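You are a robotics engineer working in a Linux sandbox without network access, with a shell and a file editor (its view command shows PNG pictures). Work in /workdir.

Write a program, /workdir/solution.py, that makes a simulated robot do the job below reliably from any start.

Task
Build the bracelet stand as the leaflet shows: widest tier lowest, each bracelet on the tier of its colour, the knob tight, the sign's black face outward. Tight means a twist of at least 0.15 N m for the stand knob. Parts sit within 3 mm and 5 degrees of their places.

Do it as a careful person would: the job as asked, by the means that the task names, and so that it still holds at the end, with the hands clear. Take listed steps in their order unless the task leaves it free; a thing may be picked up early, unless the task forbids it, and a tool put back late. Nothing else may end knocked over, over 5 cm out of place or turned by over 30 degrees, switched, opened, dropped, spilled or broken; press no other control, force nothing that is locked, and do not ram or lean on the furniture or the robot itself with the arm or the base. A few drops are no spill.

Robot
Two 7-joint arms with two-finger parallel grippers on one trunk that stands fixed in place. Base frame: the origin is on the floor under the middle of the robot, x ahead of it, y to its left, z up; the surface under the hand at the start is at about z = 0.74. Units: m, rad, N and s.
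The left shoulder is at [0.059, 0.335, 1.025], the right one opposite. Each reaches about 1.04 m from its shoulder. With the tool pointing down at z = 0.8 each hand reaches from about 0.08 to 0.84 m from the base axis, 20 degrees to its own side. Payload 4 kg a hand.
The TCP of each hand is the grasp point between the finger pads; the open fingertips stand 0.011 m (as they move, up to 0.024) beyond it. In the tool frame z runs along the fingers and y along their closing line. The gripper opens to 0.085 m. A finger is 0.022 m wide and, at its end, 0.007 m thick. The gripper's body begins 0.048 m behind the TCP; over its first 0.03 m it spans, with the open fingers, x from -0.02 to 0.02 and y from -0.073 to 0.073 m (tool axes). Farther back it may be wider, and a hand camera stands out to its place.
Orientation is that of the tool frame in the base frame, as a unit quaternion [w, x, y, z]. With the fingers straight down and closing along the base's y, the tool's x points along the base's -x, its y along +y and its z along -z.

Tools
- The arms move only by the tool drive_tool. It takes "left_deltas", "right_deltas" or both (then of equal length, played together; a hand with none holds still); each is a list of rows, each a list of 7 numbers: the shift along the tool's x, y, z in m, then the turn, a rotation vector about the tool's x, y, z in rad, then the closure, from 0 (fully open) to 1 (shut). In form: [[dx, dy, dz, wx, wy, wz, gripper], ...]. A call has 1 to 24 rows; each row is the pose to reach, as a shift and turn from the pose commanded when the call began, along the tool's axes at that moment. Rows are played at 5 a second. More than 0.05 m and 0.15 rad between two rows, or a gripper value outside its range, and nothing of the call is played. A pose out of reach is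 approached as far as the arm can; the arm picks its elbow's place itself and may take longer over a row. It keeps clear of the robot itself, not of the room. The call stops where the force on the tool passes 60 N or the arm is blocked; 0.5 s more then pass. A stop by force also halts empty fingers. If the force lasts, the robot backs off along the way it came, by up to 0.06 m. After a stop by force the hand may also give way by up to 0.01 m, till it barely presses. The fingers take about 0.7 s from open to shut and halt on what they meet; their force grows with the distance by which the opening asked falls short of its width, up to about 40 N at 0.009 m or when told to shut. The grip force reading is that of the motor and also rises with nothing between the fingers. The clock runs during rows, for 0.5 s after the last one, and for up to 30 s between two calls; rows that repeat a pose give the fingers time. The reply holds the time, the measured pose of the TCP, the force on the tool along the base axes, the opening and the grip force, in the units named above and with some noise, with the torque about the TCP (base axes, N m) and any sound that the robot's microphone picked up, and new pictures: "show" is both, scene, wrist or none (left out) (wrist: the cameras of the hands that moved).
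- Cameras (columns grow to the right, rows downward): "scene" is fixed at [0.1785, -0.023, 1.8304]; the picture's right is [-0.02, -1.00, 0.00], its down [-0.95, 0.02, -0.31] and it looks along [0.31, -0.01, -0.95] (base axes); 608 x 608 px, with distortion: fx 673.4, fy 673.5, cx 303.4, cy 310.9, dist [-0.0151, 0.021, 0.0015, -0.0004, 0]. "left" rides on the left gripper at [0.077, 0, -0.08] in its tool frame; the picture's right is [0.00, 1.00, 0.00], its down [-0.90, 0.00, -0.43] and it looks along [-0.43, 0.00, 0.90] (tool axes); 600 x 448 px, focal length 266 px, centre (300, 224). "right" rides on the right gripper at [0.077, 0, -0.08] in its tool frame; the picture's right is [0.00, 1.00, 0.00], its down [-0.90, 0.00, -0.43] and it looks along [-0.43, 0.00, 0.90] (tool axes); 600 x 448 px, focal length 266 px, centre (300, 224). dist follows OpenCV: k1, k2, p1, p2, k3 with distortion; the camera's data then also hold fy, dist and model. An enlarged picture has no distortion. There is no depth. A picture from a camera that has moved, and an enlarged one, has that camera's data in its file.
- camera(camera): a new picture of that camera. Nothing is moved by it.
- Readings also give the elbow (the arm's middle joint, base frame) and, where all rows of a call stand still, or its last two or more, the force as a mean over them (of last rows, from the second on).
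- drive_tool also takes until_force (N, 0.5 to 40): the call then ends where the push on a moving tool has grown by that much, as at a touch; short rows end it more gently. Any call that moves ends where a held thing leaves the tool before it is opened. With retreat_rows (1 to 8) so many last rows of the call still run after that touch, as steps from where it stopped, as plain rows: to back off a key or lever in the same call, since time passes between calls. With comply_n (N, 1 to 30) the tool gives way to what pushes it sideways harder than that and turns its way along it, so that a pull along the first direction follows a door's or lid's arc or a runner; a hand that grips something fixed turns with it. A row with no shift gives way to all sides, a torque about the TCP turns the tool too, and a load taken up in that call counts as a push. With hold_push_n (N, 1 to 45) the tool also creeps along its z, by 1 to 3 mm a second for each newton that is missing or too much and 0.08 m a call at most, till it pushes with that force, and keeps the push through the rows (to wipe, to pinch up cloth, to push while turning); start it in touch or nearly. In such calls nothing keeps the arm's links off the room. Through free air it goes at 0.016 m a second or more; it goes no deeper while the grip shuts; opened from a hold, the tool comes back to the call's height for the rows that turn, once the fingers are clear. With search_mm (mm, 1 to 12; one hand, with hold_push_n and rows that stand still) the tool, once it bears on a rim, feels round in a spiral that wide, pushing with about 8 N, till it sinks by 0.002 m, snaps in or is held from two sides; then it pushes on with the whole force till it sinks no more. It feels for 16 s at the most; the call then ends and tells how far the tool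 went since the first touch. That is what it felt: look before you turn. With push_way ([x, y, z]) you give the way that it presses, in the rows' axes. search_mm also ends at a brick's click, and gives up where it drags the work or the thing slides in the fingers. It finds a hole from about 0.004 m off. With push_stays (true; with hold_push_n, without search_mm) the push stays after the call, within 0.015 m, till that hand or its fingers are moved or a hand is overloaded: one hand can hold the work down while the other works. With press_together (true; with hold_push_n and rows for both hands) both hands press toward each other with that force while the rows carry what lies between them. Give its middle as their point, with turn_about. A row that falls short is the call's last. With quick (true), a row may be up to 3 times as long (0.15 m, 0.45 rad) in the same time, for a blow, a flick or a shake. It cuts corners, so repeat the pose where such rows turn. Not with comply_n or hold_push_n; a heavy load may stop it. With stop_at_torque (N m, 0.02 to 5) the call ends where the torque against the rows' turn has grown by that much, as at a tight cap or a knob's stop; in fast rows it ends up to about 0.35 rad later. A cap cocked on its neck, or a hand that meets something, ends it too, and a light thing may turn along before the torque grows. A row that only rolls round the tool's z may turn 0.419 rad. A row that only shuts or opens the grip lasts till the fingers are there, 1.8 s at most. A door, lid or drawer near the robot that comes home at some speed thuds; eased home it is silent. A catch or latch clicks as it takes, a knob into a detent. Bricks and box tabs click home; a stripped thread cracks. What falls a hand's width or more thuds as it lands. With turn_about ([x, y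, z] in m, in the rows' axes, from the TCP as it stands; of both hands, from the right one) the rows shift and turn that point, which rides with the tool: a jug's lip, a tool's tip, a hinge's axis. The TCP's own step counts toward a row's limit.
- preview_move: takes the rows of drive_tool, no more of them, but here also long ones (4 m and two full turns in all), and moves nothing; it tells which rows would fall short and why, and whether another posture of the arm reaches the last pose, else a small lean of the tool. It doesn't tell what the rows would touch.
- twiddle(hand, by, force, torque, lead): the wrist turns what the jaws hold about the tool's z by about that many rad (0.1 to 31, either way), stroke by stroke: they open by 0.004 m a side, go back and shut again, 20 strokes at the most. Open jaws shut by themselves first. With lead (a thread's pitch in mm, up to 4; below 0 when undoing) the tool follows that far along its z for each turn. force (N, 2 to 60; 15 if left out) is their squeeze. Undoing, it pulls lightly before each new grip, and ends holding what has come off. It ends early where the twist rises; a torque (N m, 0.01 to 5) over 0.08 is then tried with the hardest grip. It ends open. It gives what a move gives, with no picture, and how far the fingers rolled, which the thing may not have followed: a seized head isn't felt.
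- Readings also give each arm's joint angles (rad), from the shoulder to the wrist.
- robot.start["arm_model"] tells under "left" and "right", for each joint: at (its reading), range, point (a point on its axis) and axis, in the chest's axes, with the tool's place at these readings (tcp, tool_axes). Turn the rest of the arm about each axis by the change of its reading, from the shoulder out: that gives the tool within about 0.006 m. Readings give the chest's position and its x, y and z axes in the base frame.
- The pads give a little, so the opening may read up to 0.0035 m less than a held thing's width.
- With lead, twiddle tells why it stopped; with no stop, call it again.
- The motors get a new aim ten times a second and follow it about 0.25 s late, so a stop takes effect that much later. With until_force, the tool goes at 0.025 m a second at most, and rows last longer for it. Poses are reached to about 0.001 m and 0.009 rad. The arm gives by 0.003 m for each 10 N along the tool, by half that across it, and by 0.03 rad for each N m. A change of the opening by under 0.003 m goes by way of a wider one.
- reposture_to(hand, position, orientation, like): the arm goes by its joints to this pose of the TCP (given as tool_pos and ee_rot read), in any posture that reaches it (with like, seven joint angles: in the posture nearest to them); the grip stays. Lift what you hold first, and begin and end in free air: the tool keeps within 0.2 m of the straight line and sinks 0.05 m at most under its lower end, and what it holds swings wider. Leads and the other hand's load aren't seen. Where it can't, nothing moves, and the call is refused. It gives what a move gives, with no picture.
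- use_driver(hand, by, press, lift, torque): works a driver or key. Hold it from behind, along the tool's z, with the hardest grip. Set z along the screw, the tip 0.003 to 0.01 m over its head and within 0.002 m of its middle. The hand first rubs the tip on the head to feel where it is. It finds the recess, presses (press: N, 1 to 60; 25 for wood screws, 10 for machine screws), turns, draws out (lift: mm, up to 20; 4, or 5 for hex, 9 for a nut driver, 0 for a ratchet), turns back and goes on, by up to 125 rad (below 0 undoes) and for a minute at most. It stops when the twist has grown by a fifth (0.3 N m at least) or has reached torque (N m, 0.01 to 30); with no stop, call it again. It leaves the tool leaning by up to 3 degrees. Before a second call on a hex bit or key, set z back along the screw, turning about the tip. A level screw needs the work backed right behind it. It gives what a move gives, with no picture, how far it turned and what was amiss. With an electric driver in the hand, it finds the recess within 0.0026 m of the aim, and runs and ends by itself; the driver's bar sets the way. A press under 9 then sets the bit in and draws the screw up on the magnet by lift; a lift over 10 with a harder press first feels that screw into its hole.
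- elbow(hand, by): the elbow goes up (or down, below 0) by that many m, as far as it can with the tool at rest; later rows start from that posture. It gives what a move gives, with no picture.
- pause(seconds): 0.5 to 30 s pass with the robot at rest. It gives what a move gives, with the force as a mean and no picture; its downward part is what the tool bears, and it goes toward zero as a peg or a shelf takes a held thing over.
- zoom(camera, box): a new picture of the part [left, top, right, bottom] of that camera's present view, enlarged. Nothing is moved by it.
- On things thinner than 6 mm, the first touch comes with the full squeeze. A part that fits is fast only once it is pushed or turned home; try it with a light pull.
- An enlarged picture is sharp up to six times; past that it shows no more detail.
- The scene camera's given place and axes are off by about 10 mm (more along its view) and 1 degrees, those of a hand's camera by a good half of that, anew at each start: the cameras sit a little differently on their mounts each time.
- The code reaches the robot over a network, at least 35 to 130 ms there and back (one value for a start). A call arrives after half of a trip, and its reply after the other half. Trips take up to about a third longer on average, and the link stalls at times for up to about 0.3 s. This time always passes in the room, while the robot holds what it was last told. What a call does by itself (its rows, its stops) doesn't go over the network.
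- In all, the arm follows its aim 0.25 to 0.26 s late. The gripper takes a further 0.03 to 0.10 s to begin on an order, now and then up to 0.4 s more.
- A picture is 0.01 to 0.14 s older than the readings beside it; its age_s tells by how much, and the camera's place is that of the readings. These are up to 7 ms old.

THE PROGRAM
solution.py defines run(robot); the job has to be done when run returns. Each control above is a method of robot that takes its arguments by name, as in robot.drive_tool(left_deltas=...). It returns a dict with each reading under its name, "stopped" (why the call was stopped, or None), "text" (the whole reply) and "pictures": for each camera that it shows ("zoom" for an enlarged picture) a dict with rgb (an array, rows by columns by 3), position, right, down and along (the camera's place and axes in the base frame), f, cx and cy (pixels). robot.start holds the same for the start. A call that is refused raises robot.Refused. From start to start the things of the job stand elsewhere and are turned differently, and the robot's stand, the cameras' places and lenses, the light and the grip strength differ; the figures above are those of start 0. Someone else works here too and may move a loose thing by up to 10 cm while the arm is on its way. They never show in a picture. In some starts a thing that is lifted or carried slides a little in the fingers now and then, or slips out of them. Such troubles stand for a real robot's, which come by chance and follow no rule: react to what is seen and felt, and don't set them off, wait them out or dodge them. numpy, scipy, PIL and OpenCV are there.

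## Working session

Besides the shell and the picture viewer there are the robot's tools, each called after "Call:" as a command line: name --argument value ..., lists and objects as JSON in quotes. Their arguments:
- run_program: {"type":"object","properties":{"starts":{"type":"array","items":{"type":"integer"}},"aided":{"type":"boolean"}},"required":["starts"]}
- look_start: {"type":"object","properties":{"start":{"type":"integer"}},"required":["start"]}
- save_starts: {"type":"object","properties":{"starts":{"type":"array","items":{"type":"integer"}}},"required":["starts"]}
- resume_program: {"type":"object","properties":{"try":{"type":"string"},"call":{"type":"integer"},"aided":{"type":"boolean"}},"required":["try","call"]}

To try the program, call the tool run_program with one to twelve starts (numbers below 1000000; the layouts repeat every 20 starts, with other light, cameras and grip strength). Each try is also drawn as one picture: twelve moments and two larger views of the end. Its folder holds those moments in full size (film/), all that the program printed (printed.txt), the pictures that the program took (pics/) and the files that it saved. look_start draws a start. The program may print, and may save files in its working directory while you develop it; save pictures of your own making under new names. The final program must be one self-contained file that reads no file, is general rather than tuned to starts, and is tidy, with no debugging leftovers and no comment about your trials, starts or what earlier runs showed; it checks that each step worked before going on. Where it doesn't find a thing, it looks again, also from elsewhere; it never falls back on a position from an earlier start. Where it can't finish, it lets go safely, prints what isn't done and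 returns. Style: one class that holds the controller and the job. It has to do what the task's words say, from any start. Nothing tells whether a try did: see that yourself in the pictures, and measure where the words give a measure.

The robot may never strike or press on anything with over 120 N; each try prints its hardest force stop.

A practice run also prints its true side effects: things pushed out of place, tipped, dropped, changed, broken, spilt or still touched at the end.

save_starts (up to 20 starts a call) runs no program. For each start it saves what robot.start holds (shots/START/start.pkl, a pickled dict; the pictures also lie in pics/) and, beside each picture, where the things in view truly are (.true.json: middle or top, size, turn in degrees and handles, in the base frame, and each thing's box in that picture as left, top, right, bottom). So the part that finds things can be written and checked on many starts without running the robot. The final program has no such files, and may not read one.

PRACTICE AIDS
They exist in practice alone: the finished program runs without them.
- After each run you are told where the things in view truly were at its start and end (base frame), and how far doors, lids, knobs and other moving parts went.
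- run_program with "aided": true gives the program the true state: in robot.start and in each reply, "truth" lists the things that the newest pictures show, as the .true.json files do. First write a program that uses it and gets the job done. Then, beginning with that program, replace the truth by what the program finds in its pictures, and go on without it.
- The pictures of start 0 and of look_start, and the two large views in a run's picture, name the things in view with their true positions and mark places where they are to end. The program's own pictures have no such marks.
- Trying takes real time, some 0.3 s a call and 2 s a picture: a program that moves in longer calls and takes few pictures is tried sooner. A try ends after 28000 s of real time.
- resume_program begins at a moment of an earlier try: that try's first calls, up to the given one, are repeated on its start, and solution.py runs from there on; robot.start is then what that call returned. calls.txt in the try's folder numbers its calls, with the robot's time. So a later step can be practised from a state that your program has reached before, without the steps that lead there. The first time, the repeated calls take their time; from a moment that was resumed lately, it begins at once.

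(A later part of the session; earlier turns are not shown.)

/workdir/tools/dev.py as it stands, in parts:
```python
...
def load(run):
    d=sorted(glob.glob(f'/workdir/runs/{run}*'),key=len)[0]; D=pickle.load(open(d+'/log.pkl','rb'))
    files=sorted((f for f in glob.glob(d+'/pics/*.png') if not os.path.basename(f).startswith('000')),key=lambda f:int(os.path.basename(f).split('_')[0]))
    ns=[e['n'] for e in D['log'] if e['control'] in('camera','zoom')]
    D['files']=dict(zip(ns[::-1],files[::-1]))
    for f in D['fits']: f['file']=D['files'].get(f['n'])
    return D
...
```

```bash
cd /workdir && cat tools/plancheck.py tools/dev.py tools/ed.py; head -1 runs/021_start220/dev.txt; ls runs/021_start220/pics | head -20; grep -n "survey\|!!\|adjust" runs/021_start227/dev.txt | cut -c1-250 | head -20
```

```text
exec(open('/workdir/tools/dev.py').read())
import sys
class Fake:
    def __init__(s,i): s.start=pickle.load(open(f'/workdir/shots/{i}/start.pkl','rb'))
def truth(i):
    T={}
    for c in ('scene','left','right'):
        for t in json.load(open(f'/workdir/shots/{i}/pics/000_{c}.true.json'))['things']: T[t['name']]=t
    return T
class B(StandBuilder):
    def move(s,h,*p):
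        rows=np.array(in_rows([s.commanded[h],*p])); e=posture(h,rows).effort
        s.worst=max(s.worst,e.max()); s.legs.append('%.1f'%e.max()); s.commanded[h]=p[-1]
        if s.held: s.held.part.pose=p[-1]@s.held.local
    def lower(s,h,d,*a): s.move(h,shifted(s.commanded[h],-UP*min(d,0.025)))
    def let_go(s,h,p): s.held=None
def yl(T): return 'y%.0f l%.0f%s'%(np.degrees(tool_yaw(T)),180-np.degrees(lean_of(T)),'v' if T[2,0]<-0.05 else '')
def setup(i):
    b=B(Fake(i)); T=truth(i); b.doubt=0
    for t in b.things:
        if TN(t) in T: t.pose=truepose(t,T[TN(t)])
    return b
def reset(b):
    b.worst=0; b.legs=[]
    for h in HANDS: b.commanded[h]=rest_pose(h); b.opening[h]=FULL_OPENING
def turning(b,p):
    reset(b); t0=time.time()
    h,g,k=b.plan_turning(p,HANDS); t0=time.time()-t0; w=width_of(p,g); take=p.pose@g
    ct=crowding(b.heights(p),ground_of(p,p.pose)+2*MM)(h,hand_cloud(room_for(w)),take)
    b.opening[h]=room_for(w); b.travel(h,shifted(take,UP*HOVER)); b.move(h,take)
    b.held=Record(part=p,local=inverse(g),width=w,hand=h); b.put_down(h,p); put=b.commanded[h]
    return 'TURN %s take %s put %s w%.0f crowd %.1f awk %.1f %.1f legs %s yaw rel %.0f lean %.0f (%.1fs)'%(h,yl(take),yl(put),w*1e3,ct,awkwardness(take,b.table_z),awkwardness(put,b.table_z),' '.join(b.legs),np.degrees(wrapped(yaw_of(p.pose)-yaw_of(b.base.pose))),np.degrees(lean_of(p.pose)),t0)
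if __name__=='__main__':
  for i in map(int,sys.argv[1].split(',')) if len(sys.argv)>1 and sys.argv[1] else range(20):
    b=setup(i)
    if b.base.pose is None: print(i,'no base'); continue
    out=[]
    for p in b.steps:
        if p.pose is not None and (len(sys.argv)<3 or p.kind in sys.argv[2]):
            for _ in range(3):
                if not b.ready(p): out.append(turning(b,p))
            reset(b); t0=time.time()
            h,g,seat=b.plan(p,HANDS); t0=time.time()-t0
            v=b.viewpoint(h,p,p.pose@g); b.travel(h,v)
            _,g,seat=b.plan(p,[h]); b.opening[h]=room_for(width_of(p,g)); take=p.pose@g
            b.travel(h,shifted(take,UP*HOVER)); b.move(h,take)
            ct=crowding(b.heights(p),p.pose[2,3]+p.floor-2*MM)(h,hand_cloud(b.opening[h]),take)
            cv=crowding(b.heights())(h,hand_cloud(FULL_OPENING),v)
            b.held=Record(part=p,local=inverse(g)); b.rise(h,0.03)
            b.travel(h,vantage(p,b.placing(seat))); b.move(h,b.placing(seat))
            cp=crowding(b.heights(p),(b.base.pose@seat)[2,3]+p.floor-2*MM)(h,hand_cloud(b.opening[h]),b.placing(seat))
            b.held=None
            if b.worst>0.8 or max(ct,cv,cp)>0.6 or t0>3 or p is b.sign or abs(yaw_of(seat))>0.01 and p.kind=='bracelet':
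                out.append('%s %s %s seat %.0f legs %s crowd v%s t%s p%s view %s %.1fs'%(p.name,h,yl(take),np.degrees(yaw_of(seat)),' '.join(b.legs),cv,ct,cp,yl(v),t0))
        p.pose=b.base.pose@p.seat; p.mounted=True
    print(i,'\n   '.join(out),flush=True)
import pickle,json,time,glob
exec(''.join(open(f).read() for f in sorted(glob.glob('/workdir/src/[1-7]*.py'))))
TN=lambda p:{'base':'stand base','knob':'stand knob','sign':'size sign','sign holder':'size sign','leaflet':'bracelet stand leaflet'}.get(p.name,p.name.replace(' bracelet',' sample bracelet'))
def truepose(p,t):
    y=np.radians(t['yaw']); c=np.array([*t['centre'][:2],t['foot_top_z'][0]])
    if p.kind in('base','sign','holder','leaflet'): y+=np.pi/2
    T=upright(c,y)
    if p.kind=='base': T=T@pose((0.019,0,0))
    if p.kind=='bracelet': T=T@pose((-0.0022,0,0.002))
    if p.kind=='leaflet': T=T@pose((-0.0965,0,0))
    if p.kind=='holder': T=T@pose((0,0,-0.004))
    return T
def overlay(view,items,scale=1,white=200):
    im=np.clip(view.rgb*(white if view.rgb.max()<10 else 1),0,255).astype(np.uint8)
    im=cv2.resize(im,None,fx=scale,fy=scale,interpolation=cv2.INTER_CUBIC)
    for part,frame,col in items:
        v=visible(view,part.solids,part.edges.points,frame,part.edges.outline)
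        for p in project(view,place(frame,part.edges.points[v])):
            cv2.circle(im,tuple(int(x) for x in np.round((p+0.5)*scale-0.5)),0 if scale<2 else 1,col,-1)
    return im
def save(name,im): cv2.imwrite(name,im[...,::-1])
def sheet(name,ims,cols):
    h=max(i.shape[0] for i in ims); w=max(i.shape[1] for i in ims); rows=-(-len(ims)//cols)
    S=np.zeros((rows*h,cols*w,3),np.uint8)
    for k,i in enumerate(ims): S[k//cols*h:k//cols*h+i.shape[0],k%cols*w:k%cols*w+i.shape[1]]=i
    save(name,S)
def label(im,s): cv2.putText(im,s,(3,14),0,0.5,(255,0,0),1); return im
PARTS={p.name:p for p in [make_base(),make_disc(),make_knob(),make_sign(),make_holder()]+[make_tier(i) for i in range(5)]+[make_bracelet(i) for i in range(5)]}
import os
def load(run):
    d=sorted(glob.glob(f'/workdir/runs/{run}*'),key=len)[0]; D=pickle.load(open(d+'/log.pkl','rb'))
    files=sorted((f for f in glob.glob(d+'/pics/*.png') if not os.path.basename(f).startswith('000')),key=lambda f:int(os.path.basename(f).split('_')[0]))
    ns=[e['n'] for e in D['log'] if e['control'] in('camera','zoom')]
    D['files']=dict(zip(ns[::-1],files[::-1]))
    for f in D['fits']: f['file']=D['files'].get(f['n'])
    return D
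def view_of(f): return Record(rgb=cv2.imread(f['file'])[...,::-1].astype(np.float32)+1,channels={},**f['view'])
def r1(v,k=1): return '['+' '.join('%.*f'%(k,x) for x in np.ravel(v))+']'
def crop(view,items,point,rad,size=400):
    c=project(view,point); r=rad*pixels_per_metre(view,point); k=size/(2*r)
    M=np.array([[k,0,size/2-k*c[0]],[0,k,size/2-k*c[1]]]); im=cv2.warpAffine(np.clip(view.rgb,0,255).astype(np.uint8),M,(size,size),flags=cv2.INTER_CUBIC)
    for part,frame,col in items:
        v=visible(view,part.solids,part.edges.points,frame,part.edges.outline)
        for p in project(view,place(frame,part.edges.points[v]))*k+M[:,2]: cv2.circle(im,tuple(int(round(x)) for x in p),1,col,-1)
    return im
def scatter(x,y,c=None,name='',size=380):
    im=np.full((size,size,3),255,np.uint8); x,y=np.array(x,float),np.array(y,float)
    X=30+(x-x.min())/(np.ptp(x)+1e-9)*(size-40); Y=size-25-(y-y.min())/(np.ptp(y)+1e-9)*(size-50)
    C=cv2.applyColorMap(np.uint8((c-c.min())/(np.ptp(c)+1e-9)*255)[:,None],cv2.COLORMAP_JET)[:,0,::-1] if c is not None else np.zeros((len(x),3))
    for a,b,k in zip(X,Y,C): cv2.circle(im,(int(a),int(b)),2,tuple(int(v) for v in k),-1)
    cv2.putText(im,'%s x %.2f..%.2f y %.2f..%.2f'%(name,x.min(),x.max(),y.min(),y.max()),(3,14),0,0.4,(0,0,0),1); return im
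def sub(f,a,b):
    f='/workdir/src/'+{'G':'10_geometry','S':'20_shapes','T':'30_parts','V':'40_vision','F':'45_fallen','P':'50_plan','J':'60_job','D':'90_dev'}[f]+'.py'
    s=open(f).read(); assert s.count(a)==1,(f,a,s.count(a)); open(f,'w').write(s.replace(a,b))
   6   11.3 survey off: [('base', 19), ('sign holder', None), ('sign', None), ('purple tier', 10), ('teal tier', None), ('yellow tier', 11), ('pink tier', None), ('white tier', None), ('top disc', 18), ('purple bracelet', 23), ('teal bracelet', 10), ('yellow bracelet', 20), ('pink bracelet', 547), ('white bracelet', 12), ('knob', 14)] clutter 15014
000_left.json
000_left.png
000_right.json
000_right.png
000_scene.json
000_scene.png
008_scene.json
008_scene.png
012_left.json
012_left.png
016_left.json
016_left.png
020_left.json
020_left.png
024_left.json
024_left.png
028_left.json
028_left.png
032_left.json
032_left.png
1:   6   11.6 survey off: [('base', 28), ('sign holder', 29), ('sign', 29), ('purple tier', 26), ('teal tier', 28), ('yellow tier', 28), ('pink tier', 28), ('white tier', 28), ('top disc', 30), ('purple bracelet', 30), ('teal bracelet', 22), ('yellow
35:  29   74.8 !! calibrate reposture_to was refused (it found no way there; nothing moved)
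36:  33   88.2 survey off: [('base', 28), ('sign holder', 29), ('sign', 29), ('purple tier', 26), ('teal tier', 28), ('yellow tier', 28), ('pink tier', 28), ('white tier', 22), ('top disc', 30), ('purple bracelet', 30), ('teal bracelet', 22), ('yello
69:  57  157.8    adjust [1.90 5.39 -7.41] [-0.27 0.07 -0.28] z 0.7494 px [0.15 0.55 0.19 0.15 0.00 0.40 0.36 0.16 0.14 0.09 0.14 0.11 0.30 0.34]
70:  59  159.5 survey off: [('base', 28), ('sign holder', 29), ('sign', 29), ('purple tier', 26), ('teal tier', 28), ('yellow tier', 28), ('pink tier', 28), ('white tier', 22), ('top disc', 30), ('purple bracelet', 30), ('teal bracelet', 22), ('yello
89:  82  216.9 !! calibrate it saw too few tiers
90:  84  218.0 survey off: [('base', 28), ('sign holder', 29), ('sign', 29), ('purple tier', 26), ('teal tier', 28), ('yellow tier', 28), ('pink tier', 28), ('white tier', 28), ('top disc', 30), ('purple bracelet', 30), ('teal bracelet', 22), ('yello
109: 107  275.3    adjust [-3.61 -3.84 -7.95] [0.16 -0.09 -0.39] z 0.7493 px [0.41 0.23 0.13 0.06 0.22 0.07 0.26]
110: 109  276.8 survey off: [('base', 28), ('sign holder', 29), ('sign', 29), ('purple tier', 26), ('teal tier', 28), ('yellow tier', 28), ('pink tier', 28), ('white tier', 28), ('top disc', 30), ('purple bracelet', 30), ('teal bracelet', 22), ('yell
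111: 109  276.8    adjust [8.05 3.89 -8.36] [-0.34 0.91 0.57] z 0.7494 px [0.05 0.06 0.03 0.11 0.05 0.06]
112: 111  285.5 survey off: [] clutter 3891
113: 113  294.4 survey off: [] clutter 3851
```

```bash
cd /workdir && cat src/40_vision.py
```

```text
# ---------------------------------------------------------------- pictures

def picture_frame(picture):
    """The camera's pose as the picture gives it."""
    axes = np.array([picture["right"], picture["down"], picture["along"]]).T
    return pose(picture["position"], Rotation.from_matrix(axes).as_matrix())


def make_view(picture, camera, covers=()):
    """covers: (solids, pose) of the things known to stand in this view."""
    return Record(rgb=np.asarray(picture["rgb"], np.float32) + 1, camera=camera, covers=list(covers), channels={},
                  focal=np.array([picture["f"], picture.get("fy", picture["f"])]),
                  centre=np.array([picture["cx"], picture["cy"]]) - 0.5, dist=picture.get("dist"))


def changed(record, **fields):
    return Record(**{**vars(record), **fields})


def project(view, points):
    """Pixel columns and rows; points behind the camera land far outside the picture."""
    local = (points - view.camera[:3, 3]) @ view.camera[:3, :3]
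    flat = np.clip(local[..., :2] / np.maximum(local[..., 2:], 1e-4), -3, 3)
    if view.dist is not None:
        k1, k2, p1, p2, k3 = view.dist
        x, y = flat[..., 0], flat[..., 1]
        r2 = np.minimum(x * x + y * y, 1)
        gain = 1 + r2 * (k1 + r2 * (k2 + r2 * k3))
        flat = np.stack([x * gain + 2 * p1 * x * y + p2 * (r2 + 2 * x * x),
                         y * gain + 2 * p2 * x * y + p1 * (r2 + 2 * y * y)], -1)
    return flat * view.focal + view.centre


def sample(image, pixels):
    return cv2.remap(image, np.float32(pixels), None, cv2.INTER_LINEAR, borderMode=cv2.BORDER_REPLICATE)


def in_picture(view, pixels, border=2):
    return ((pixels > border) & (pixels < np.array(view.rgb.shape[1::-1]) - 1 - border)).all(-1)


def pixels_per_metre(view, point):
    return view.focal[0] / max((point - view.camera[:3, 3]) @ view.camera[:3, 2], 0.03)


def table_colour(view, table_z):
    """The median of the greyish pixels on the work area, or of the whole picture if that is out of sight."""
    spots = np.mgrid[0.25:0.75:0.005, -0.42:0.4:0.005, table_z:table_z + 1].reshape(3, -1).T
    pixels = project(view, spots)
    column, row = pixels[in_picture(view, pixels)].astype(int).T
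    colours = view.rgb[row, column]
    colours = colours[(colours.min(1) > 0.72 * colours.max(1)) & (colours.max(1) > 0.5 * np.median(view.rgb))]
    return np.median(colours if len(colours) > 200 else view.rgb.reshape(-1, 3), 0)


def covered_pixels(view, covers):
    """Marks the pixels that show these things."""
    mask = np.zeros(view.rgb.shape[:2], np.uint8)
    for solids, frame in covers:
        for solid in solids:
            hollow = solid.radii and solid.radii[0] > 0
            size = max(solid.high - solid.low)
            pixels = project(view, place(frame, skin(solid, size / 14))).astype(np.int32)
            if hollow:
                for pixel in pixels.tolist():
                    cv2.circle(mask, pixel, int(size / 20 * pixels_per_metre(view, frame[:3, 3])), 1, -1)
            else:
                cv2.fillConvexPoly(mask, cv2.convexHull(pixels), 1)
    return mask


def texture(logs, scale):
    """Fine contrast in the direction that has least, so that lone edges don't count; scale is in pixels a millimetre."""
    fine = cv2.GaussianBlur(logs, (0, 0), max(0.3 * scale, 0.6))
    across, down = (cv2.Sobel(fine, -1, *order) * max(scale, 2) / 8 for order in ((1, 0), (0, 1)))
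    a, b, c = (cv2.GaussianBlur(product, (0, 0), max(0.8 * scale, 1.1))
               for product in (across * across, across * down, down * down))
    return np.sqrt(np.maximum((a + c) / 2 - np.hypot((a - c) / 2, b), 0))


# ---------------------------------------------------------------- finding a part

CELL = 2 * MM


def top_view(view, centre, reach, table_z, cell=CELL):
    """The picture laid on the level plane through centre: what its cells look like, and which are in sight."""
    steps = np.arange(-round(reach / cell), round(reach / cell) + 1) * cell
    points = centre + np.stack([*np.meshgrid(steps, steps, indexing="ij"), np.zeros((len(steps),) * 2)], -1)
    pixels = project(view, points)
    scale = pixels_per_metre(view, centre)
    rgb = view.rgb / np.float32(table_colour(view, table_z))
    rough = texture(np.log(rgb.mean(-1) + 0.08), scale * MM)
    colours, rough = (sample(cv2.GaussianBlur(image, (0, 0), 0.35 * cell * scale), pixels) for image in (rgb, rough))
    top = Record(view=view, cell=cell, points=points, pixels=pixels, seen=np.float32(in_picture(view, pixels)))
    hide(top, view.covers)
    top.maps = material_maps(colours, rough, top.seen > 0)
    return top


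def hide(top, covers):
    top.seen *= sample(covered_pixels(top.view, covers), top.pixels) == 0


def material_maps(rgb, rough, seen):
    """For each material, how much each cell looks like it (0 to 1)."""
    hue, saturation, value = cv2.split(cv2.cvtColor(rgb, cv2.COLOR_RGB2HSV))
    grey = ramp(saturation, 0.2, 0.12)
    plain = np.where(seen & (saturation < 0.14) & (value > 0.45), value, 1.0)
    lit = value / (cv2.medianBlur(np.uint8(np.clip(plain, 0, 2) * 127), 111) / np.float32(127))
    lines = (np.ones((1, 21)), np.ones((21, 1)), np.eye(15), np.eye(15)[::-1])
    around = np.min([cv2.morphologyEx(value, cv2.MORPH_CLOSE, np.uint8(line)) for line in lines], 0)

    def tint(middle, width, least):
        off = 180 - np.abs(np.abs(hue - middle) - 180)
        return ramp(off, width + 6, width) * ramp(saturation, least - 0.08, least + 0.04)

    dark = ramp(lit, 0.9, 0.76) * ramp(lit, 0.12, 0.2) * ramp(saturation, 0.62, 0.52)
    maps = {"purple": tint(258, 22, 0.25), "teal": tint(189, 14, 0.3), "yellow": tint(50, 9, 0.46),
            "pink": tint(326, 20, 0.22), "white": grey * ramp(lit, 1.04, 1.14), "brass": tint(43, 12, 0.48),
            "wood": tint(38, 16, 0.15) * ramp(saturation, 0.56, 0.46) * ramp(lit, 0.55, 0.7),
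            "walnut": dark * np.maximum(tint(15, 20, 0.1), 0.6 * ramp(saturation, 0.3, 0.2)),
            "black": ramp(lit, 0.6, 0.45), "paper": grey * ramp(value, 1.08, 1.2),
            "clutter": np.maximum(ramp(saturation, 0.4, 0.5), ramp(value, 0.4, 0.3)),
            "slot": ramp(value / cv2.blur(value, (11, 11)), 0.9, 0.72),
            "hole": 3 * ramp(value / around, 0.85, 0.55),
            "table": grey * ramp(lit, 0.4, 0.6) * ramp(lit, 1.3, 1.1)}
    maps.update({f"{colour} cord": maps[colour] for colour in TIER_COLOURS})
    maps["white cord"] = grey * ramp(rough, 0.02, 0.06) * ramp(lit, 0.45, 0.6)
    return {name: np.float32(values) for name, values in maps.items()}


def cells_of(top, points):
    """The rows and columns at which points show in a top view."""
    eye, corner = top.view.camera[:3, 3], top.points[0, 0]
    slope = (points[..., :2] - eye[:2]) / np.maximum(eye[2] - points[..., 2:], 0.01)
    return (eye[:2] + slope * (eye[2] - corner[2]) - corner[:2]) / top.cell


def stencil(top, dots, frame):
    """The cells that each material of a part covers in a top view, and a band of cells round them."""
    points = place(frame, dots.points)
    flat = cells_of(top, points) - (frame[:2, 3] - top.points[0, 0, :2]) / top.cell
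    half = int(np.abs(flat).max()) + 6
    order = np.argsort(points[:, 2])
    row, column = (np.round(flat[order]).astype(int) + half).T
    image = np.full((2 * half + 1,) * 2, -1)
    image[row, column] = dots.labels[order]
    regions = {name: image == i for i, name in enumerate(dots.materials) if name and (image == i).sum() > 25}
    body = np.uint8(image >= 0)
    return regions, cv2.dilate(body, np.ones((9, 9))) > cv2.dilate(body, np.ones((3, 3)))


def match_shape(top, dots, frames, reach, nearness=0.0):
    """The best match of a shape slid by up to reach from any of these poses: (score from 0 to 1, pose)."""
    distance = np.linalg.norm(top.points[..., :2] - frames[0][:2, 3], axis=-1)
    rows, columns = np.nonzero(distance <= reach)
    best = (0.0, frames[0])
    if not len(rows):
        return best
    first, last = np.array([rows.min(), columns.min()]), np.array([rows.max(), columns.max()]) + 1
    window = np.s_[first[0]:last[0], first[1]:last[1]]

    def total(image, kernel):
        end = last + len(kernel) - 1
        padded = np.pad(image * top.seen, len(kernel) // 2)[first[0]:end[0], first[1]:end[1]]
        return cv2.matchTemplate(padded, np.float32(kernel), cv2.TM_CCORR)

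    for frame in frames:
        regions, around = stencil(top, dots, frame)
        main, *others = sorted(regions, key=lambda name: -regions[name].sum())
        body = regions[main] / regions[main].sum()
        score = total(top.maps[main], body - around / around.sum()) / np.maximum(total(np.float32(1), body), 0.6)
        for name in others:
            score *= 0.3 + 0.7 * ramp(total(top.maps[name], regions[name] / regions[name].sum()), 0, 0.6)
        score *= (distance[window] <= reach) / (1 + nearness * distance[window])
        cell = np.unravel_index(np.argmax(score), score.shape)
        if score[cell] > best[0]:
            best = (float(score[cell]), pose(np.r_[top.points[window][cell][:2], frame[2, 3]], frame[:3, :3]))
    return best


def turned(frame, degrees):
    return [frame @ upright((0, 0, 0), angle * DEG) for angle in degrees]


def find(top, part, expected, reach, nearness=0.0):
    """Where a part stands within reach of the expected pose: (score, pose). A round one keeps its turn."""
    coarse = fine = (0,)
    if part.kind in ("base", "holder") and part.pose is None:
        coarse, fine = range(0, 360, 30), range(-186, 180, 6)
    elif part.kind in ("base", "leaflet"):
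        coarse, fine = range(-24, 25, 12), range(-9, 10, 3)
    rough = match_shape(top, part.dots, turned(expected, coarse), reach, nearness)[1]
    return match_shape(top, part.dots, turned(rough, fine), 0.06 if len(fine) > 1 else 0.025)


# ---------------------------------------------------------------- measuring a part

def channels(view, point):
    """The channels in which edges are sought, for things as far away as point."""
    scale = round(pixels_per_metre(view, point) * MM * 2) / 2
    if scale not in view.channels:
        logs = np.log(view.rgb + 12)
        rough = ramp(texture(logs.mean(-1), scale), 0.02, 0.08)
        view.channels[scale] = np.dstack([cv2.GaussianBlur(logs, (0, 0), 0.7), np.float32(rough)])
    return view.channels[scale]


def visible(view, solids, points, frame, outline=False, grown=-0.45 * MM):
    """Which points of a part can be seen; outline points also need the part not to lie behind them."""
    ray = place(inverse(frame), view.camera[:3, 3]) - points
    length = np.linalg.norm(ray, axis=1, keepdims=True)

    def along(steps):
        return points[:, None] + (ray / length)[:, None] * steps[..., None]

    steps = np.geomspace(0.7 * MM, 0.09, 45)[None]
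    clear = ~inside(solids, along(steps), grown).any(1) & ~(outline & inside(solids, along(-steps), grown).any(1))
    far = place(frame, along(length * np.linspace(0.015, 0.9, 80)))
    for cover, cover_frame in view.covers:
        clear &= ~inside(cover, place(inverse(cover_frame), far), 1.5 * MM).any(1)
    return clear & in_picture(view, project(view, place(frame, points)), 4)


def match_edges(view, part, frame, reach):
    """Pairs the edge points that show with the strongest fitting edge within reach of each."""
    edges, scale = part.edges, pixels_per_metre(view, frame[:3, 3])
    shown = visible(view, part.solids, edges.points, frame, edges.outline)
    span = max(round(reach * scale), 2)
    offsets = np.arange(-span - 0.5, span + 0.6, 0.5)
    pixels = project(view, place(frame, edges.points))
    tangent = project(view, place(frame, edges.points + edges.tangents * 0.1 * MM)) - pixels
    facing = np.sign(dot(place(inverse(frame), view.camera[:3, 3]) - edges.points, edges.face))
    normal = unit(tangent[:, ::-1] * [-1, 1]) * facing[:, None]
    spots = pixels[:, None] + normal[:, None] * offsets[None, :, None]
    image, stride = channels(view, frame[:3, 3]), max(scale * MM, 1) if part.kind == "bracelet" else 1
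    step = sample(image, spots + stride * normal[:, None]) - sample(image, spots - stride * normal[:, None])
    contrast = np.where(edges.contrast.any(1)[:, None], np.einsum("nkc,nc->nk", step, edges.contrast),
                        np.linalg.norm(step[..., :3], axis=-1))
    inner = contrast[:, 1:-1]
    peaks = inner * (inner >= contrast[:, :-2]) * (inner >= contrast[:, 2:])
    best = np.argmax(np.minimum(peaks, 0.4) * (1 - 0.5 * np.abs(offsets[1:-1]) / span), 1)
    rows = np.arange(len(best))
    before, peak, after = (contrast[rows, best + k] for k in range(3))
    offset = offsets[best + 1] + 0.25 * np.clip((before - after) / np.minimum(before - 2 * peak + after, -1e-6), -2, 2)
    used = shown & (peaks[rows, best] > (0.2 if part.kind == "bracelet" else 0.04))
    return Record(points=edges.points[used], pixels=(pixels + normal * offset[:, None])[used], normal=normal[used],
                  weight=(edges.weight * ramp(peak, 0.02, 0.12))[used], possible=edges.weight[shown].sum(), scale=scale)


def freedom(x, y, z, lean=0.0, yaw=0.0):
    """How far a part may be from where it is thought to be, from mm and degrees."""
    return np.array([x * MM, y * MM, z * MM, lean * DEG, lean * DEG, yaw * DEG])


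def fit(views, part, start, free, reach, pivot=None):
    """The pose at which a part's edges best meet those in these views: (pose, share of edges met).

    free: how far it may be from start, along and about the axes of pivot (or its own).
    reach: how far the first search for edges goes.
    """
    tolerance = (1.8 if part.kind == "bracelet" else 0.35) * MM
    pivot = start if pivot is None else pivot
    local, free, step = inverse(pivot) @ start, np.maximum(free, 1e-6), np.zeros(6)

    def errors(trial):
        frame = nudged(pivot, trial) @ local
        return np.concatenate([dot(project(view, place(frame, match.points)) - match.pixels, match.normal) / match.scale
                               for view, match in zip(views, matches)])

    for span in np.geomspace(reach, 2 * tolerance, 4):
        matches = [match_edges(view, part, nudged(pivot, step) @ local, span) for view in views]
        weights, spread = np.concatenate([match.weight for match in matches]), max(span / 2, tolerance)
        if len(weights) < 15:
            return start, 0.0
        for _ in range(6):
            off = errors(step)
            slope = np.array([errors(step + d) - off for d in np.eye(6) * 1e-6]).T * 1e6
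            weight = weights / (1 + (off / spread) ** 2) ** 2 / (4 * spread) ** 2
            step -= np.linalg.solve((slope.T * weight) @ slope + np.diag(free ** -2.0),
                                    slope.T @ (weight * off) + step / free ** 2)
    met = np.abs(errors(step)) < tolerance + 0.5 / matches[0].scale
    possible = max(sum(match.possible for match in matches), 0.15 * part.edges.weight.sum())
    return nudged(pivot, step) @ local, weights[met].sum() / possible


def label_turn(view, tier, frame):
    """How far a tier is turned from frame, by the four labels on its rim; None if none shows."""
    radius, angles = tier.solids[0].radii[1] + 0.5 * MM, np.arange(0, 360, 0.25) * DEG
    outward = np.c_[np.cos(angles), np.sin(angles), 0 * angles]
    rim = outward * radius + UP * np.linspace(2, 7, 11)[:, None, None] * MM
    strip = sample(np.log(view.rgb.mean(-1)), project(view, place(frame, rim)))
    ray = place(inverse(frame), view.camera[:3, 3]) - rim[0]
    facing = ramp((ray * outward).sum(1) / np.linalg.norm(ray, axis=1), 0.1, 0.35)
    facing *= visible(view, [], rim[0], frame)
    letter = int(5 * MM / radius / angles[1]) | 1
    ink = uniform_filter1d(grey_closing(strip, (1, letter), mode="wrap") - strip, 2, axis=0).max(0)
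    ink = grey_closing(ink, letter, mode="wrap")
    strongest = (ink * facing).max()
    evidence = (facing * (ramp(ink / max(strongest, 1e-6), 0.2, 0.5) - 0.5)).reshape(4, -1).sum(0)
    scores = uniform_filter1d(evidence, int(LABEL_WIDTH / radius / angles[1]) | 1, mode="wrap")
    if strongest < 0.15 or scores.max() < 0.12:
        return None
    return wrapped(angles[np.argmax(scores)], np.pi / 2)


def knot_turn(view, bracelet, frame, most=np.pi):
    """How far a bracelet is turned from frame, by its knot; None if that doesn't show."""
    loop, knot = bracelet.solids
    angles = np.arange(0, 360, 2) * DEG
    radii, heights = np.mgrid[loop.high[0] + 3 * MM:knot.high[0]:2 * MM, 5 * MM:15 * MM:4 * MM].reshape(2, -1, 1)
    points = np.stack([radii * np.cos(angles), radii * np.sin(angles), heights + 0 * angles], -1)
    shown = visible(view, [loop], points.reshape(-1, 3), frame, True, 1.5 * MM).reshape(-1, len(angles))
    rough = sample(channels(view, frame[:3, 3]), project(view, place(frame, points)))[..., 3]
    scores = gaussian_filter1d((rough * shown).sum(0) / np.maximum(shown.sum(0), 2), 3, mode="wrap")
    scores *= np.abs(wrapped(angles)) <= most
    return wrapped(angles[np.argmax(scores)]) if scores.max() > 0.3 else None


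def adjust_camera(sightings, spots, loose, spread):
    """The correction of a camera's pose, and the spots, that best explain where its pictures show them.

    sightings: (view, index of a spot, its pixel). loose: how far the spots may be off along the table
    and how far the table's height. spread: how far the camera may be off (m, rad). Also gives each error in pixels.
    """
    def unpack(values):
        return values[:6], spots + np.c_[values[7:].reshape(-1, 2), np.full(len(spots), values[6])]

    def errors(values):
        step, moved = unpack(values)
        return np.array([project(changed(view, camera=nudged(view.camera, step)), moved[index]) - pixel
                         for view, index, pixel in sightings])

    sizes = np.r_[np.repeat(spread, 3), loose[1], np.full(2 * len(spots), loose[0])]
    values = least_squares(lambda trial: np.r_[errors(trial).ravel() / 0.25, trial / sizes], 0 * sizes,
                           x_scale=sizes, loss="soft_l1").x
    return (*unpack(values), np.linalg.norm(errors(values), axis=1))
```

View /workdir/runs/021_start220/pics/008_scene.png

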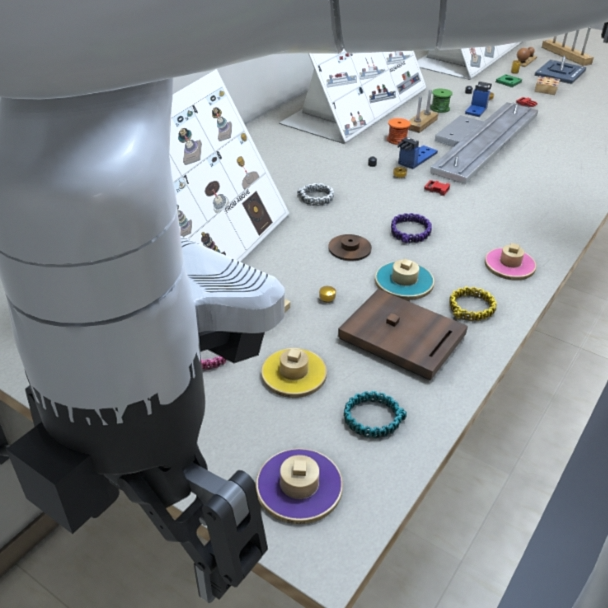

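```bash
cd /workdir && for s in $(seq 220 234); do echo -n "$s: "; grep survey runs/021_start$s/dev.txt 2>/dev/null| head -1 | grep -o "('[a-z ]*', \(None\|[0-9][0-9][0-9]\|[4-9][0-9]\))\|clutter.*" | tr '\n' ' '; echo; done; cat tools/surveytest.py
```

```text
220: ('sign holder', None) ('sign', None) ('teal tier', None) ('pink tier', None) ('white tier', None) ('pink bracelet', 547) clutter 15014 
221: clutter 1424 
222: clutter 9679 
223: clutter 924 
224: 
225: clutter 25603 
226: 
227: clutter 4350 
228: clutter 7978 
229: clutter 2648 
230: clutter 2008 
231: clutter 2284 
232: 
233: clutter 687 
234: clutter 12420 
exec(open('/workdir/tools/dev.py').read())
import sys
class R:
    class Refused(Exception): pass
    def __init__(s,S): s.start=S
    def pause(s,**k): return {}
    def camera(s,camera): return {'pictures':s.start['pictures']}
for s in eval(sys.argv[1]):
    S=pickle.load(open(f'/workdir/shots/{s}/start.pkl','rb')); b=StandBuilder(R(S))
    T={t['name']:t for t in json.load(open(f'/workdir/shots/{s}/pics/000_scene.true.json'))['things']}
    b.survey(); out=[]; offs={}
    for p in b.things:
        t=T.get(TN(p))
        if p.pose is None: out.append(p.name+(' none' if t else ' none(hidden)'))
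        elif t is None: out.append(p.name+' ghost')
        else: offs[p.name]=(p.pose-truepose(p,t))[:2,3]*1e3
    m=np.median(list(offs.values()),0)
    out+=['%s off %.0f'%(n,np.linalg.norm(o-m)) for n,o in offs.items() if np.linalg.norm(o-m)>(40 if n=='leaflet' else 15)]
    print(s,r1(m,0),out,flush=True)
```

```bash
cd /workdir && python3 - <<'E'
import json,glob,os
import numpy as np
seen={}
for d in sorted(glob.glob('shots/*'),key=lambda s:int(s.split('/')[1]))+sorted(glob.glob('runs/*_start*')):
    f=d+'/pics/000_scene.json'
    if not os.path.exists(f): continue
    s=d.split('start')[-1] if 'runs' in d else d.split('/')[1]
    if s in seen: continue
    j=json.load(open(f)); seen[s]=1
    print(s,np.round(j['position'],2),np.round(j['along'],2),round(j['f']), end=' | ' if len(seen)%2 else '\n')
E
```

```text
0 [ 0.18 -0.02  1.83] [ 0.31 -0.01 -0.95] 673 | 1 [0.06 0.04 1.75] [ 0.32 -0.01 -0.95] 607
2 [0.09 0.05 1.77] [ 0.26  0.03 -0.97] 590 | 3 [0.13 0.05 1.81] [ 0.33 -0.18 -0.93] 690
4 [0.13 0.11 1.74] [ 0.27 -0.24 -0.93] 589 | 5 [0.17 0.07 1.71] [ 0.33 -0.06 -0.94] 581
6 [ 0.07 -0.07  1.79] [ 0.3   0.11 -0.95] 556 | 7 [ 0.22 -0.07  1.8 ] [ 0.18  0.02 -0.98] 570
8 [0.16 0.01 1.78] [ 0.28 -0.03 -0.96] 648 | 9 [0.15 0.08 1.81] [ 0.19 -0.19 -0.96] 630
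10 [ 0.25 -0.05  1.8 ] [ 0.18  0.03 -0.98] 561 | 11 [ 0.25 -0.12  1.82] [ 0.22  0.07 -0.97] 607
12 [ 0.16 -0.28  1.78] [ 0.26  0.26 -0.93] 525 | 13 [ 0.14 -0.02  1.85] [ 0.18  0.02 -0.98] 592
14 [ 0.22 -0.03  1.81] [ 0.3  -0.02 -0.95] 622 | 15 [ 0.27 -0.06  1.86] [ 0.13  0.01 -0.99] 640
16 [0.07 0.09 1.87] [ 0.29 -0.01 -0.96] 639 | 17 [ 0.22 -0.04  1.81] [ 0.26 -0.   -0.97] 562
18 [0.1  0.14 1.77] [ 0.29 -0.17 -0.94] 620 | 19 [0.28 0.19 1.8 ] [ 0.28 -0.12 -0.95] 504
20 [0.2  0.04 1.84] [ 0.3  -0.04 -0.95] 682 | 21 [0.13 0.   1.77] [ 0.26  0.01 -0.96] 565
22 [ 0.05 -0.04  1.75] [ 0.35  0.12 -0.93] 627 | 23 [ 0.17 -0.06  1.84] [ 0.3  -0.05 -0.95] 664
24 [0.15 0.02 1.77] [ 0.3  -0.12 -0.95] 590 | 25 [0.2  0.03 1.72] [ 0.29 -0.02 -0.96] 570
26 [0.21 0.07 1.83] [ 0.18 -0.01 -0.98] 566 | 27 [0.07 0.   2.12] [ 0.26 -0.07 -0.96] 813
28 [ 0.23 -0.05  1.8 ] [ 0.17  0.   -0.98] 609 | 29 [ 0.19 -0.18  1.84] [ 0.19  0.06 -0.98] 579
30 [0.14 0.12 1.76] [ 0.33 -0.17 -0.93] 638 | 31 [0.11 0.07 1.77] [ 0.33 -0.13 -0.93] 624
32 [0.08 0.06 1.77] [ 0.32 -0.13 -0.94] 603 | 33 [ 0.23 -0.12  1.85] [ 0.15  0.1  -0.98] 525
34 [ 0.27 -0.06  1.82] [ 0.31  0.02 -0.95] 604 | 35 [ 0.26 -0.21  1.85] [ 0.19  0.13 -0.97] 536
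36 [0.   0.13 1.85] [ 0.4  -0.06 -0.91] 766 | 37 [ 0.25 -0.12  1.82] [ 0.21  0.04 -0.98] 568
38 [ 0.25 -0.07  1.83] [ 0.12  0.03 -0.99] 595 | 39 [0.13 0.01 2.13] [ 0.31  0.05 -0.95] 775
40 [0.15 0.02 1.82] [ 0.34 -0.04 -0.94] 664 | 41 [0.09 0.18 1.75] [ 0.34 -0.14 -0.93] 627
42 [0.1  0.13 1.77] [ 0.29 -0.06 -0.95] 627 | 43 [0.17 0.01 1.83] [ 0.31 -0.13 -0.94] 697
44 [ 0.16 -0.    1.78] [ 0.3  -0.1  -0.95] 601 | 45 [0.27 0.1  1.73] [ 0.2  -0.19 -0.96] 593
46 [0.23 0.08 1.83] [ 0.17 -0.01 -0.98] 553 | 47 [ 0.12 -0.04  1.77] [ 0.29 -0.02 -0.96] 566
48 [ 0.19 -0.2   1.77] [ 0.23  0.12 -0.97] 542 | 49 [0.06 0.07 1.78] [ 0.32 -0.17 -0.93] 681
50 [ 0.23 -0.13  1.79] [ 0.23  0.13 -0.96] 521 | 51 [ 0.27 -0.02  1.82] [ 0.16 -0.01 -0.99] 625
52 [ 0.07 -0.23  1.76] [ 0.36  0.17 -0.92] 515 | 53 [ 0.03 -0.12  1.8 ] [ 0.3   0.1  -0.95] 586
54 [ 0.13 -0.15  1.77] [ 0.37  0.11 -0.92] 540 | 55 [0.08 0.06 1.8 ] [ 0.37 -0.13 -0.92] 668
56 [0.1  0.07 1.88] [ 0.26  0.02 -0.96] 597 | 57 [ 0.12 -0.25  1.77] [ 0.38  0.18 -0.91] 554
58 [0.13 0.1  1.79] [ 0.28 -0.13 -0.95] 641 | 59 [0.38 0.02 1.83] [ 0.15  0.04 -0.99] 504
100 [ 0.16 -0.02  1.82] [ 0.33 -0.01 -0.94] 682 | 101 [0.04 0.02 1.74] [ 0.43  0.02 -0.9 ] 635
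102 [ 0.12 -0.07  1.77] [ 0.24  0.12 -0.96] 560 | 103 [ 0.14 -0.13  2.2 ] [ 0.22  0.02 -0.97] 813
104 [ 0.18 -0.08  1.79] [ 0.29 -0.03 -0.96] 610 | 106 [ 0.16 -0.07  1.81] [ 0.21  0.11 -0.97] 528
107 [ 0.17 -0.02  1.78] [ 0.24 -0.05 -0.97] 582 | 110 [0.2  0.11 1.78] [ 0.3  -0.12 -0.95] 607
114 [ 0.26 -0.14  1.82] [ 0.24  0.08 -0.97] 517 | 115 [0.11 0.   1.82] [ 0.32 -0.05 -0.95] 687
116 [0.22 0.16 1.9 ] [ 0.18 -0.05 -0.98] 623 | 117 [ 0.25 -0.    1.82] [ 0.27 -0.02 -0.96] 542
105 [0.31 0.13 1.74] [ 0.22 -0.16 -0.96] 507 | 112 [ 0.07 -0.23  1.76] [ 0.36  0.17 -0.92] 516
118 [ 0.22 -0.01  1.82] [ 0.16 -0.01 -0.99] 617 | 119 [ 0.42 -0.16  1.81] [ 0.19  0.25 -0.95] 518
200 [0.16 0.07 1.82] [ 0.36 -0.08 -0.93] 636 | 201 [0.18 0.04 1.78] [ 0.2  -0.01 -0.98] 582
202 [ 0.19 -0.02  1.79] [ 0.16  0.06 -0.99] 556 | 203 [0.23 0.03 1.85] [ 0.26 -0.14 -0.96] 624
205 [ 0.16 -0.15  1.7 ] [ 0.33  0.16 -0.93] 525 | 207 [ 0.13 -0.04  1.77] [ 0.28 -0.02 -0.96] 566
208 [ 0.22 -0.07  1.8 ] [ 0.17  0.01 -0.99] 593 | 209 [ 0.17 -0.04  1.83] [ 0.25 -0.06 -0.97] 675
210 [0.19 0.06 1.78] [ 0.3  -0.07 -0.95] 591 | 211 [ 0.17 -0.04  1.8 ] [ 0.23 -0.03 -0.97] 566
213 [ 0.05 -0.18  1.8 ] [ 0.29  0.16 -0.94] 587 | 214 [0.15 0.04 1.77] [ 0.34 -0.13 -0.93] 624
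220 [0.13 0.68 1.45] [ 0.44 -0.63 -0.64] 680 | 221 [ 0.06 -0.22  2.09] [ 0.31  0.2  -0.93] 808
222 [0.26 0.01 1.81] [ 0.08  0.03 -1.  ] 544 | 223 [ 0.26 -0.05  1.87] [ 0.23 -0.06 -0.97] 660
225 [ 0.38 -0.06  1.76] [ 0.04  0.08 -1.  ] 470 | 227 [ 0.06 -0.2   1.74] [ 0.36  0.16 -0.92] 598
228 [ 0.26 -0.05  1.8 ] [ 0.14  0.03 -0.99] 574 | 229 [0.17 0.01 1.83] [ 0.24 -0.08 -0.97] 637
230 [0.29 0.06 1.8 ] [ 0.16 -0.11 -0.98] 625 | 231 [ 0.09 -0.18  1.78] [ 0.33  0.1  -0.94] 607
233 [ 0.06 -0.02  1.82] [ 0.35  0.04 -0.94] 764 | 234 [ 0.31 -0.14  1.83] [ 0.19  0.09 -0.98] 502
```

Call:
save_starts --starts '[220,240,260,280,300,320,340,360,380,400,301,302,303,304,305,306,307,308,309,310]'

```text
shots/220: start.pkl, pics/000_scene.true.json, pics/000_right.true.json, pics/000_left.true.json
shots/240: start.pkl, pics/000_scene.true.json, pics/000_right.true.json, pics/000_left.true.json
shots/260: start.pkl, pics/000_scene.true.json, pics/000_right.true.json, pics/000_left.true.json
shots/280: start.pkl, pics/000_scene.true.json, pics/000_right.true.json, pics/000_left.true.json
shots/300: start.pkl, pics/000_scene.true.json, pics/000_right.true.json, pics/000_left.true.json
shots/320: start.pkl, pics/000_scene.true.json, pics/000_right.true.json, pics/000_left.true.json
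shots/340: start.pkl, pics/000_scene.true.json, pics/000_right.true.json, pics/000_left.true.json
shots/360: start.pkl, pics/000_scene.true.json, pics/000_right.true.json, pics/000_left.true.json
shots/380: start.pkl, pics/000_scene.true.json, pics/000_right.true.json, pics/000_left.true.json
shots/400: start.pkl, pics/000_scene.true.json, pics/000_right.true.json, pics/000_left.true.json
shots/301: start.pkl, pics/000_scene.true.json, pics/000_right.true.json, pics/000_left.true.json
shots/302: start.pkl, pics/000_scene.true.json, pics/000_right.true.json, pics/000_left.true.json
shots/303: start.pkl, pics/000_scene.true.json, pics/000_right.true.json, pics/000_left.true.json
shots/304: start.pkl, pics/000_scene.true.json, pics/000_right.true.json, pics/000_left.true.json
shots/305: start.pkl, pics/000_scene.true.json, pics/000_right.true.json, pics/000_left.true.json
shots/306: start.pkl, pics/000_scene.true.json, pics/000_right.true.json, pics/000_left.true.json
shots/307: start.pkl, pics/000_scene.true.json, pics/000_right.true.json, pics/000_left.true.json
shots/308: start.pkl, pics/000_scene.true.json, pics/000_right.true.json, pics/000_left.true.json
shots/309: start.pkl, pics/000_scene.true.json, pics/000_right.true.json, pics/000_left.true.json
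shots/310: start.pkl, pics/000_scene.true.json, pics/000_right.true.json, pics/000_left.true.json
```

View /workdir/runs/021_start220/pics/000_scene.png

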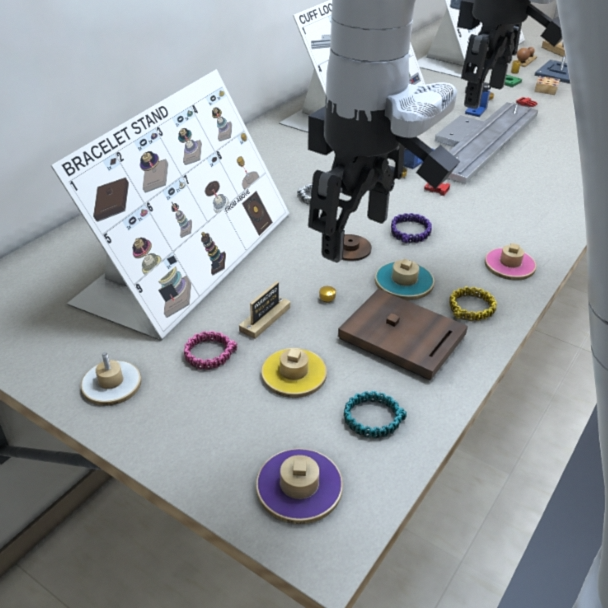

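Call:
save_starts --starts '[311,312,313,314,315,316,317,318,319,321,322,323,324,325,326,327,328,329,330,331]'

```text
shots/311: start.pkl, pics/000_scene.true.json, pics/000_right.true.json, pics/000_left.true.json
shots/312: start.pkl, pics/000_scene.true.json, pics/000_right.true.json, pics/000_left.true.json
shots/313: start.pkl, pics/000_scene.true.json, pics/000_right.true.json, pics/000_left.true.json
shots/314: start.pkl, pics/000_scene.true.json, pics/000_right.true.json, pics/000_left.true.json
shots/315: start.pkl, pics/000_scene.true.json, pics/000_right.true.json, pics/000_left.true.json
shots/316: start.pkl, pics/000_scene.true.json, pics/000_right.true.json, pics/000_left.true.json
shots/317: start.pkl, pics/000_scene.true.json, pics/000_right.true.json, pics/000_left.true.json
shots/318: start.pkl, pics/000_scene.true.json, pics/000_right.true.json, pics/000_left.true.json
shots/319: start.pkl, pics/000_scene.true.json, pics/000_right.true.json, pics/000_left.true.json
shots/321: start.pkl, pics/000_scene.true.json, pics/000_right.true.json, pics/000_left.true.json
shots/322: start.pkl, pics/000_scene.true.json, pics/000_right.true.json, pics/000_left.true.json
shots/323: start.pkl, pics/000_scene.true.json, pics/000_right.true.json, pics/000_left.true.json
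shots/324: start.pkl, pics/000_scene.true.json, pics/000_right.true.json, pics/000_left.true.json
shots/325: start.pkl, pics/000_scene.true.json, pics/000_right.true.json, pics/000_left.true.json
shots/326: start.pkl, pics/000_scene.true.json, pics/000_right.true.json, pics/000_left.true.json
shots/327: start.pkl, pics/000_scene.true.json, pics/000_right.true.json, pics/000_left.true.json
shots/328: start.pkl, pics/000_scene.true.json, pics/000_right.true.json, pics/000_left.true.json
shots/329: start.pkl, pics/000_scene.true.json, pics/000_right.true.json, pics/000_left.true.json
shots/330: start.pkl, pics/000_scene.true.json, pics/000_right.true.json, pics/000_left.true.json
shots/331: start.pkl, pics/000_scene.true.json, pics/000_right.true.json, pics/000_left.true.json
```

Call:
save_starts --starts '[332,333,334,335,336,337,338,339,341,342,343,344,345,346,347,348,349,350,351,352]'

```text
shots/332: start.pkl, pics/000_scene.true.json, pics/000_right.true.json, pics/000_left.true.json
shots/333: start.pkl, pics/000_scene.true.json, pics/000_right.true.json, pics/000_left.true.json
shots/334: start.pkl, pics/000_scene.true.json, pics/000_right.true.json, pics/000_left.true.json
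shots/335: start.pkl, pics/000_scene.true.json, pics/000_right.true.json, pics/000_left.true.json
shots/336: start.pkl, pics/000_scene.true.json, pics/000_right.true.json, pics/000_left.true.json
shots/337: start.pkl, pics/000_scene.true.json, pics/000_right.true.json, pics/000_left.true.json
shots/338: start.pkl, pics/000_scene.true.json, pics/000_right.true.json, pics/000_left.true.json
shots/339: start.pkl, pics/000_scene.true.json, pics/000_right.true.json, pics/000_left.true.json
shots/341: start.pkl, pics/000_scene.true.json, pics/000_right.true.json, pics/000_left.true.json
shots/342: start.pkl, pics/000_scene.true.json, pics/000_right.true.json, pics/000_left.true.json
shots/343: start.pkl, pics/000_scene.true.json, pics/000_right.true.json, pics/000_left.true.json
shots/344: start.pkl, pics/000_scene.true.json, pics/000_right.true.json, pics/000_left.true.json
shots/345: start.pkl, pics/000_scene.true.json, pics/000_right.true.json, pics/000_left.true.json
shots/346: start.pkl, pics/000_scene.true.json, pics/000_right.true.json, pics/000_left.true.json
shots/347: start.pkl, pics/000_scene.true.json, pics/000_right.true.json, pics/000_left.true.json
shots/348: start.pkl, pics/000_scene.true.json, pics/000_right.true.json, pics/000_left.true.json
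shots/349: start.pkl, pics/000_scene.true.json, pics/000_right.true.json, pics/000_left.true.json
shots/350: start.pkl, pics/000_scene.true.json, pics/000_right.true.json, pics/000_left.true.json
shots/351: start.pkl, pics/000_scene.true.json, pics/000_right.true.json, pics/000_left.true.json
shots/352: start.pkl, pics/000_scene.true.json, pics/000_right.true.json, pics/000_left.true.json
```

Call:
save_starts --starts '[353,354,355,356,357,358,359,361,362,363,364,365,366,367,368,369,370,371,372,373]'

```text
shots/353: start.pkl, pics/000_scene.true.json, pics/000_right.true.json, pics/000_left.true.json
shots/354: start.pkl, pics/000_scene.true.json, pics/000_right.true.json, pics/000_left.true.json
shots/355: start.pkl, pics/000_scene.true.json, pics/000_right.true.json, pics/000_left.true.json
shots/356: start.pkl, pics/000_scene.true.json, pics/000_right.true.json, pics/000_left.true.json
shots/357: start.pkl, pics/000_scene.true.json, pics/000_right.true.json, pics/000_left.true.json
shots/358: start.pkl, pics/000_scene.true.json, pics/000_right.true.json, pics/000_left.true.json
shots/359: start.pkl, pics/000_scene.true.json, pics/000_right.true.json, pics/000_left.true.json
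shots/361: start.pkl, pics/000_scene.true.json, pics/000_right.true.json, pics/000_left.true.json
shots/362: start.pkl, pics/000_scene.true.json, pics/000_right.true.json, pics/000_left.true.json
shots/363: start.pkl, pics/000_scene.true.json, pics/000_right.true.json, pics/000_left.true.json
shots/364: start.pkl, pics/000_scene.true.json, pics/000_right.true.json, pics/000_left.true.json
shots/365: start.pkl, pics/000_scene.true.json, pics/000_right.true.json, pics/000_left.true.json
shots/366: start.pkl, pics/000_scene.true.json, pics/000_right.true.json, pics/000_left.true.json
shots/367: start.pkl, pics/000_scene.true.json, pics/000_right.true.json, pics/000_left.true.json
shots/368: start.pkl, pics/000_scene.true.json, pics/000_right.true.json, pics/000_left.true.json
shots/369: start.pkl, pics/000_scene.true.json, pics/000_right.true.json, pics/000_left.true.json
shots/370: start.pkl, pics/000_scene.true.json, pics/000_right.true.json, pics/000_left.true.json
shots/371: start.pkl, pics/000_scene.true.json, pics/000_right.true.json, pics/000_left.true.json
shots/372: start.pkl, pics/000_scene.true.json, pics/000_right.true.json, pics/000_left.true.json
shots/373: start.pkl, pics/000_scene.true.json, pics/000_right.true.json, pics/000_left.true.json
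```

Call:
save_starts --starts '[374,375,376,377,378,379,381,382,383,384,385,386,387,388,389,390,391,392,393,394]'

```text
shots/374: start.pkl, pics/000_scene.true.json, pics/000_right.true.json, pics/000_left.true.json
shots/375: start.pkl, pics/000_scene.true.json, pics/000_right.true.json, pics/000_left.true.json
shots/376: start.pkl, pics/000_scene.true.json, pics/000_right.true.json, pics/000_left.true.json
shots/377: start.pkl, pics/000_scene.true.json, pics/000_right.true.json, pics/000_left.true.json
shots/378: start.pkl, pics/000_scene.true.json, pics/000_right.true.json, pics/000_left.true.json
shots/379: start.pkl, pics/000_scene.true.json, pics/000_right.true.json, pics/000_left.true.json
shots/381: start.pkl, pics/000_scene.true.json, pics/000_right.true.json, pics/000_left.true.json
shots/382: start.pkl, pics/000_scene.true.json, pics/000_right.true.json, pics/000_left.true.json
shots/383: start.pkl, pics/000_scene.true.json, pics/000_right.true.json, pics/000_left.true.json
shots/384: start.pkl, pics/000_scene.true.json, pics/000_right.true.json, pics/000_left.true.json
shots/385: start.pkl, pics/000_scene.true.json, pics/000_right.true.json, pics/000_left.true.json
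shots/386: start.pkl, pics/000_scene.true.json, pics/000_right.true.json, pics/000_left.true.json
shots/387: start.pkl, pics/000_scene.true.json, pics/000_right.true.json, pics/000_left.true.json
shots/388: start.pkl, pics/000_scene.true.json, pics/000_right.true.json, pics/000_left.true.json
shots/389: start.pkl, pics/000_scene.true.json, pics/000_right.true.json, pics/000_left.true.json
shots/390: start.pkl, pics/000_scene.true.json, pics/000_right.true.json, pics/000_left.true.json
shots/391: start.pkl, pics/000_scene.true.json, pics/000_right.true.json, pics/000_left.true.json
shots/392: start.pkl, pics/000_scene.true.json, pics/000_right.true.json, pics/000_left.true.json
shots/393: start.pkl, pics/000_scene.true.json, pics/000_right.true.json, pics/000_left.true.json
shots/394: start.pkl, pics/000_scene.true.json, pics/000_right.true.json, pics/000_left.true.json
```

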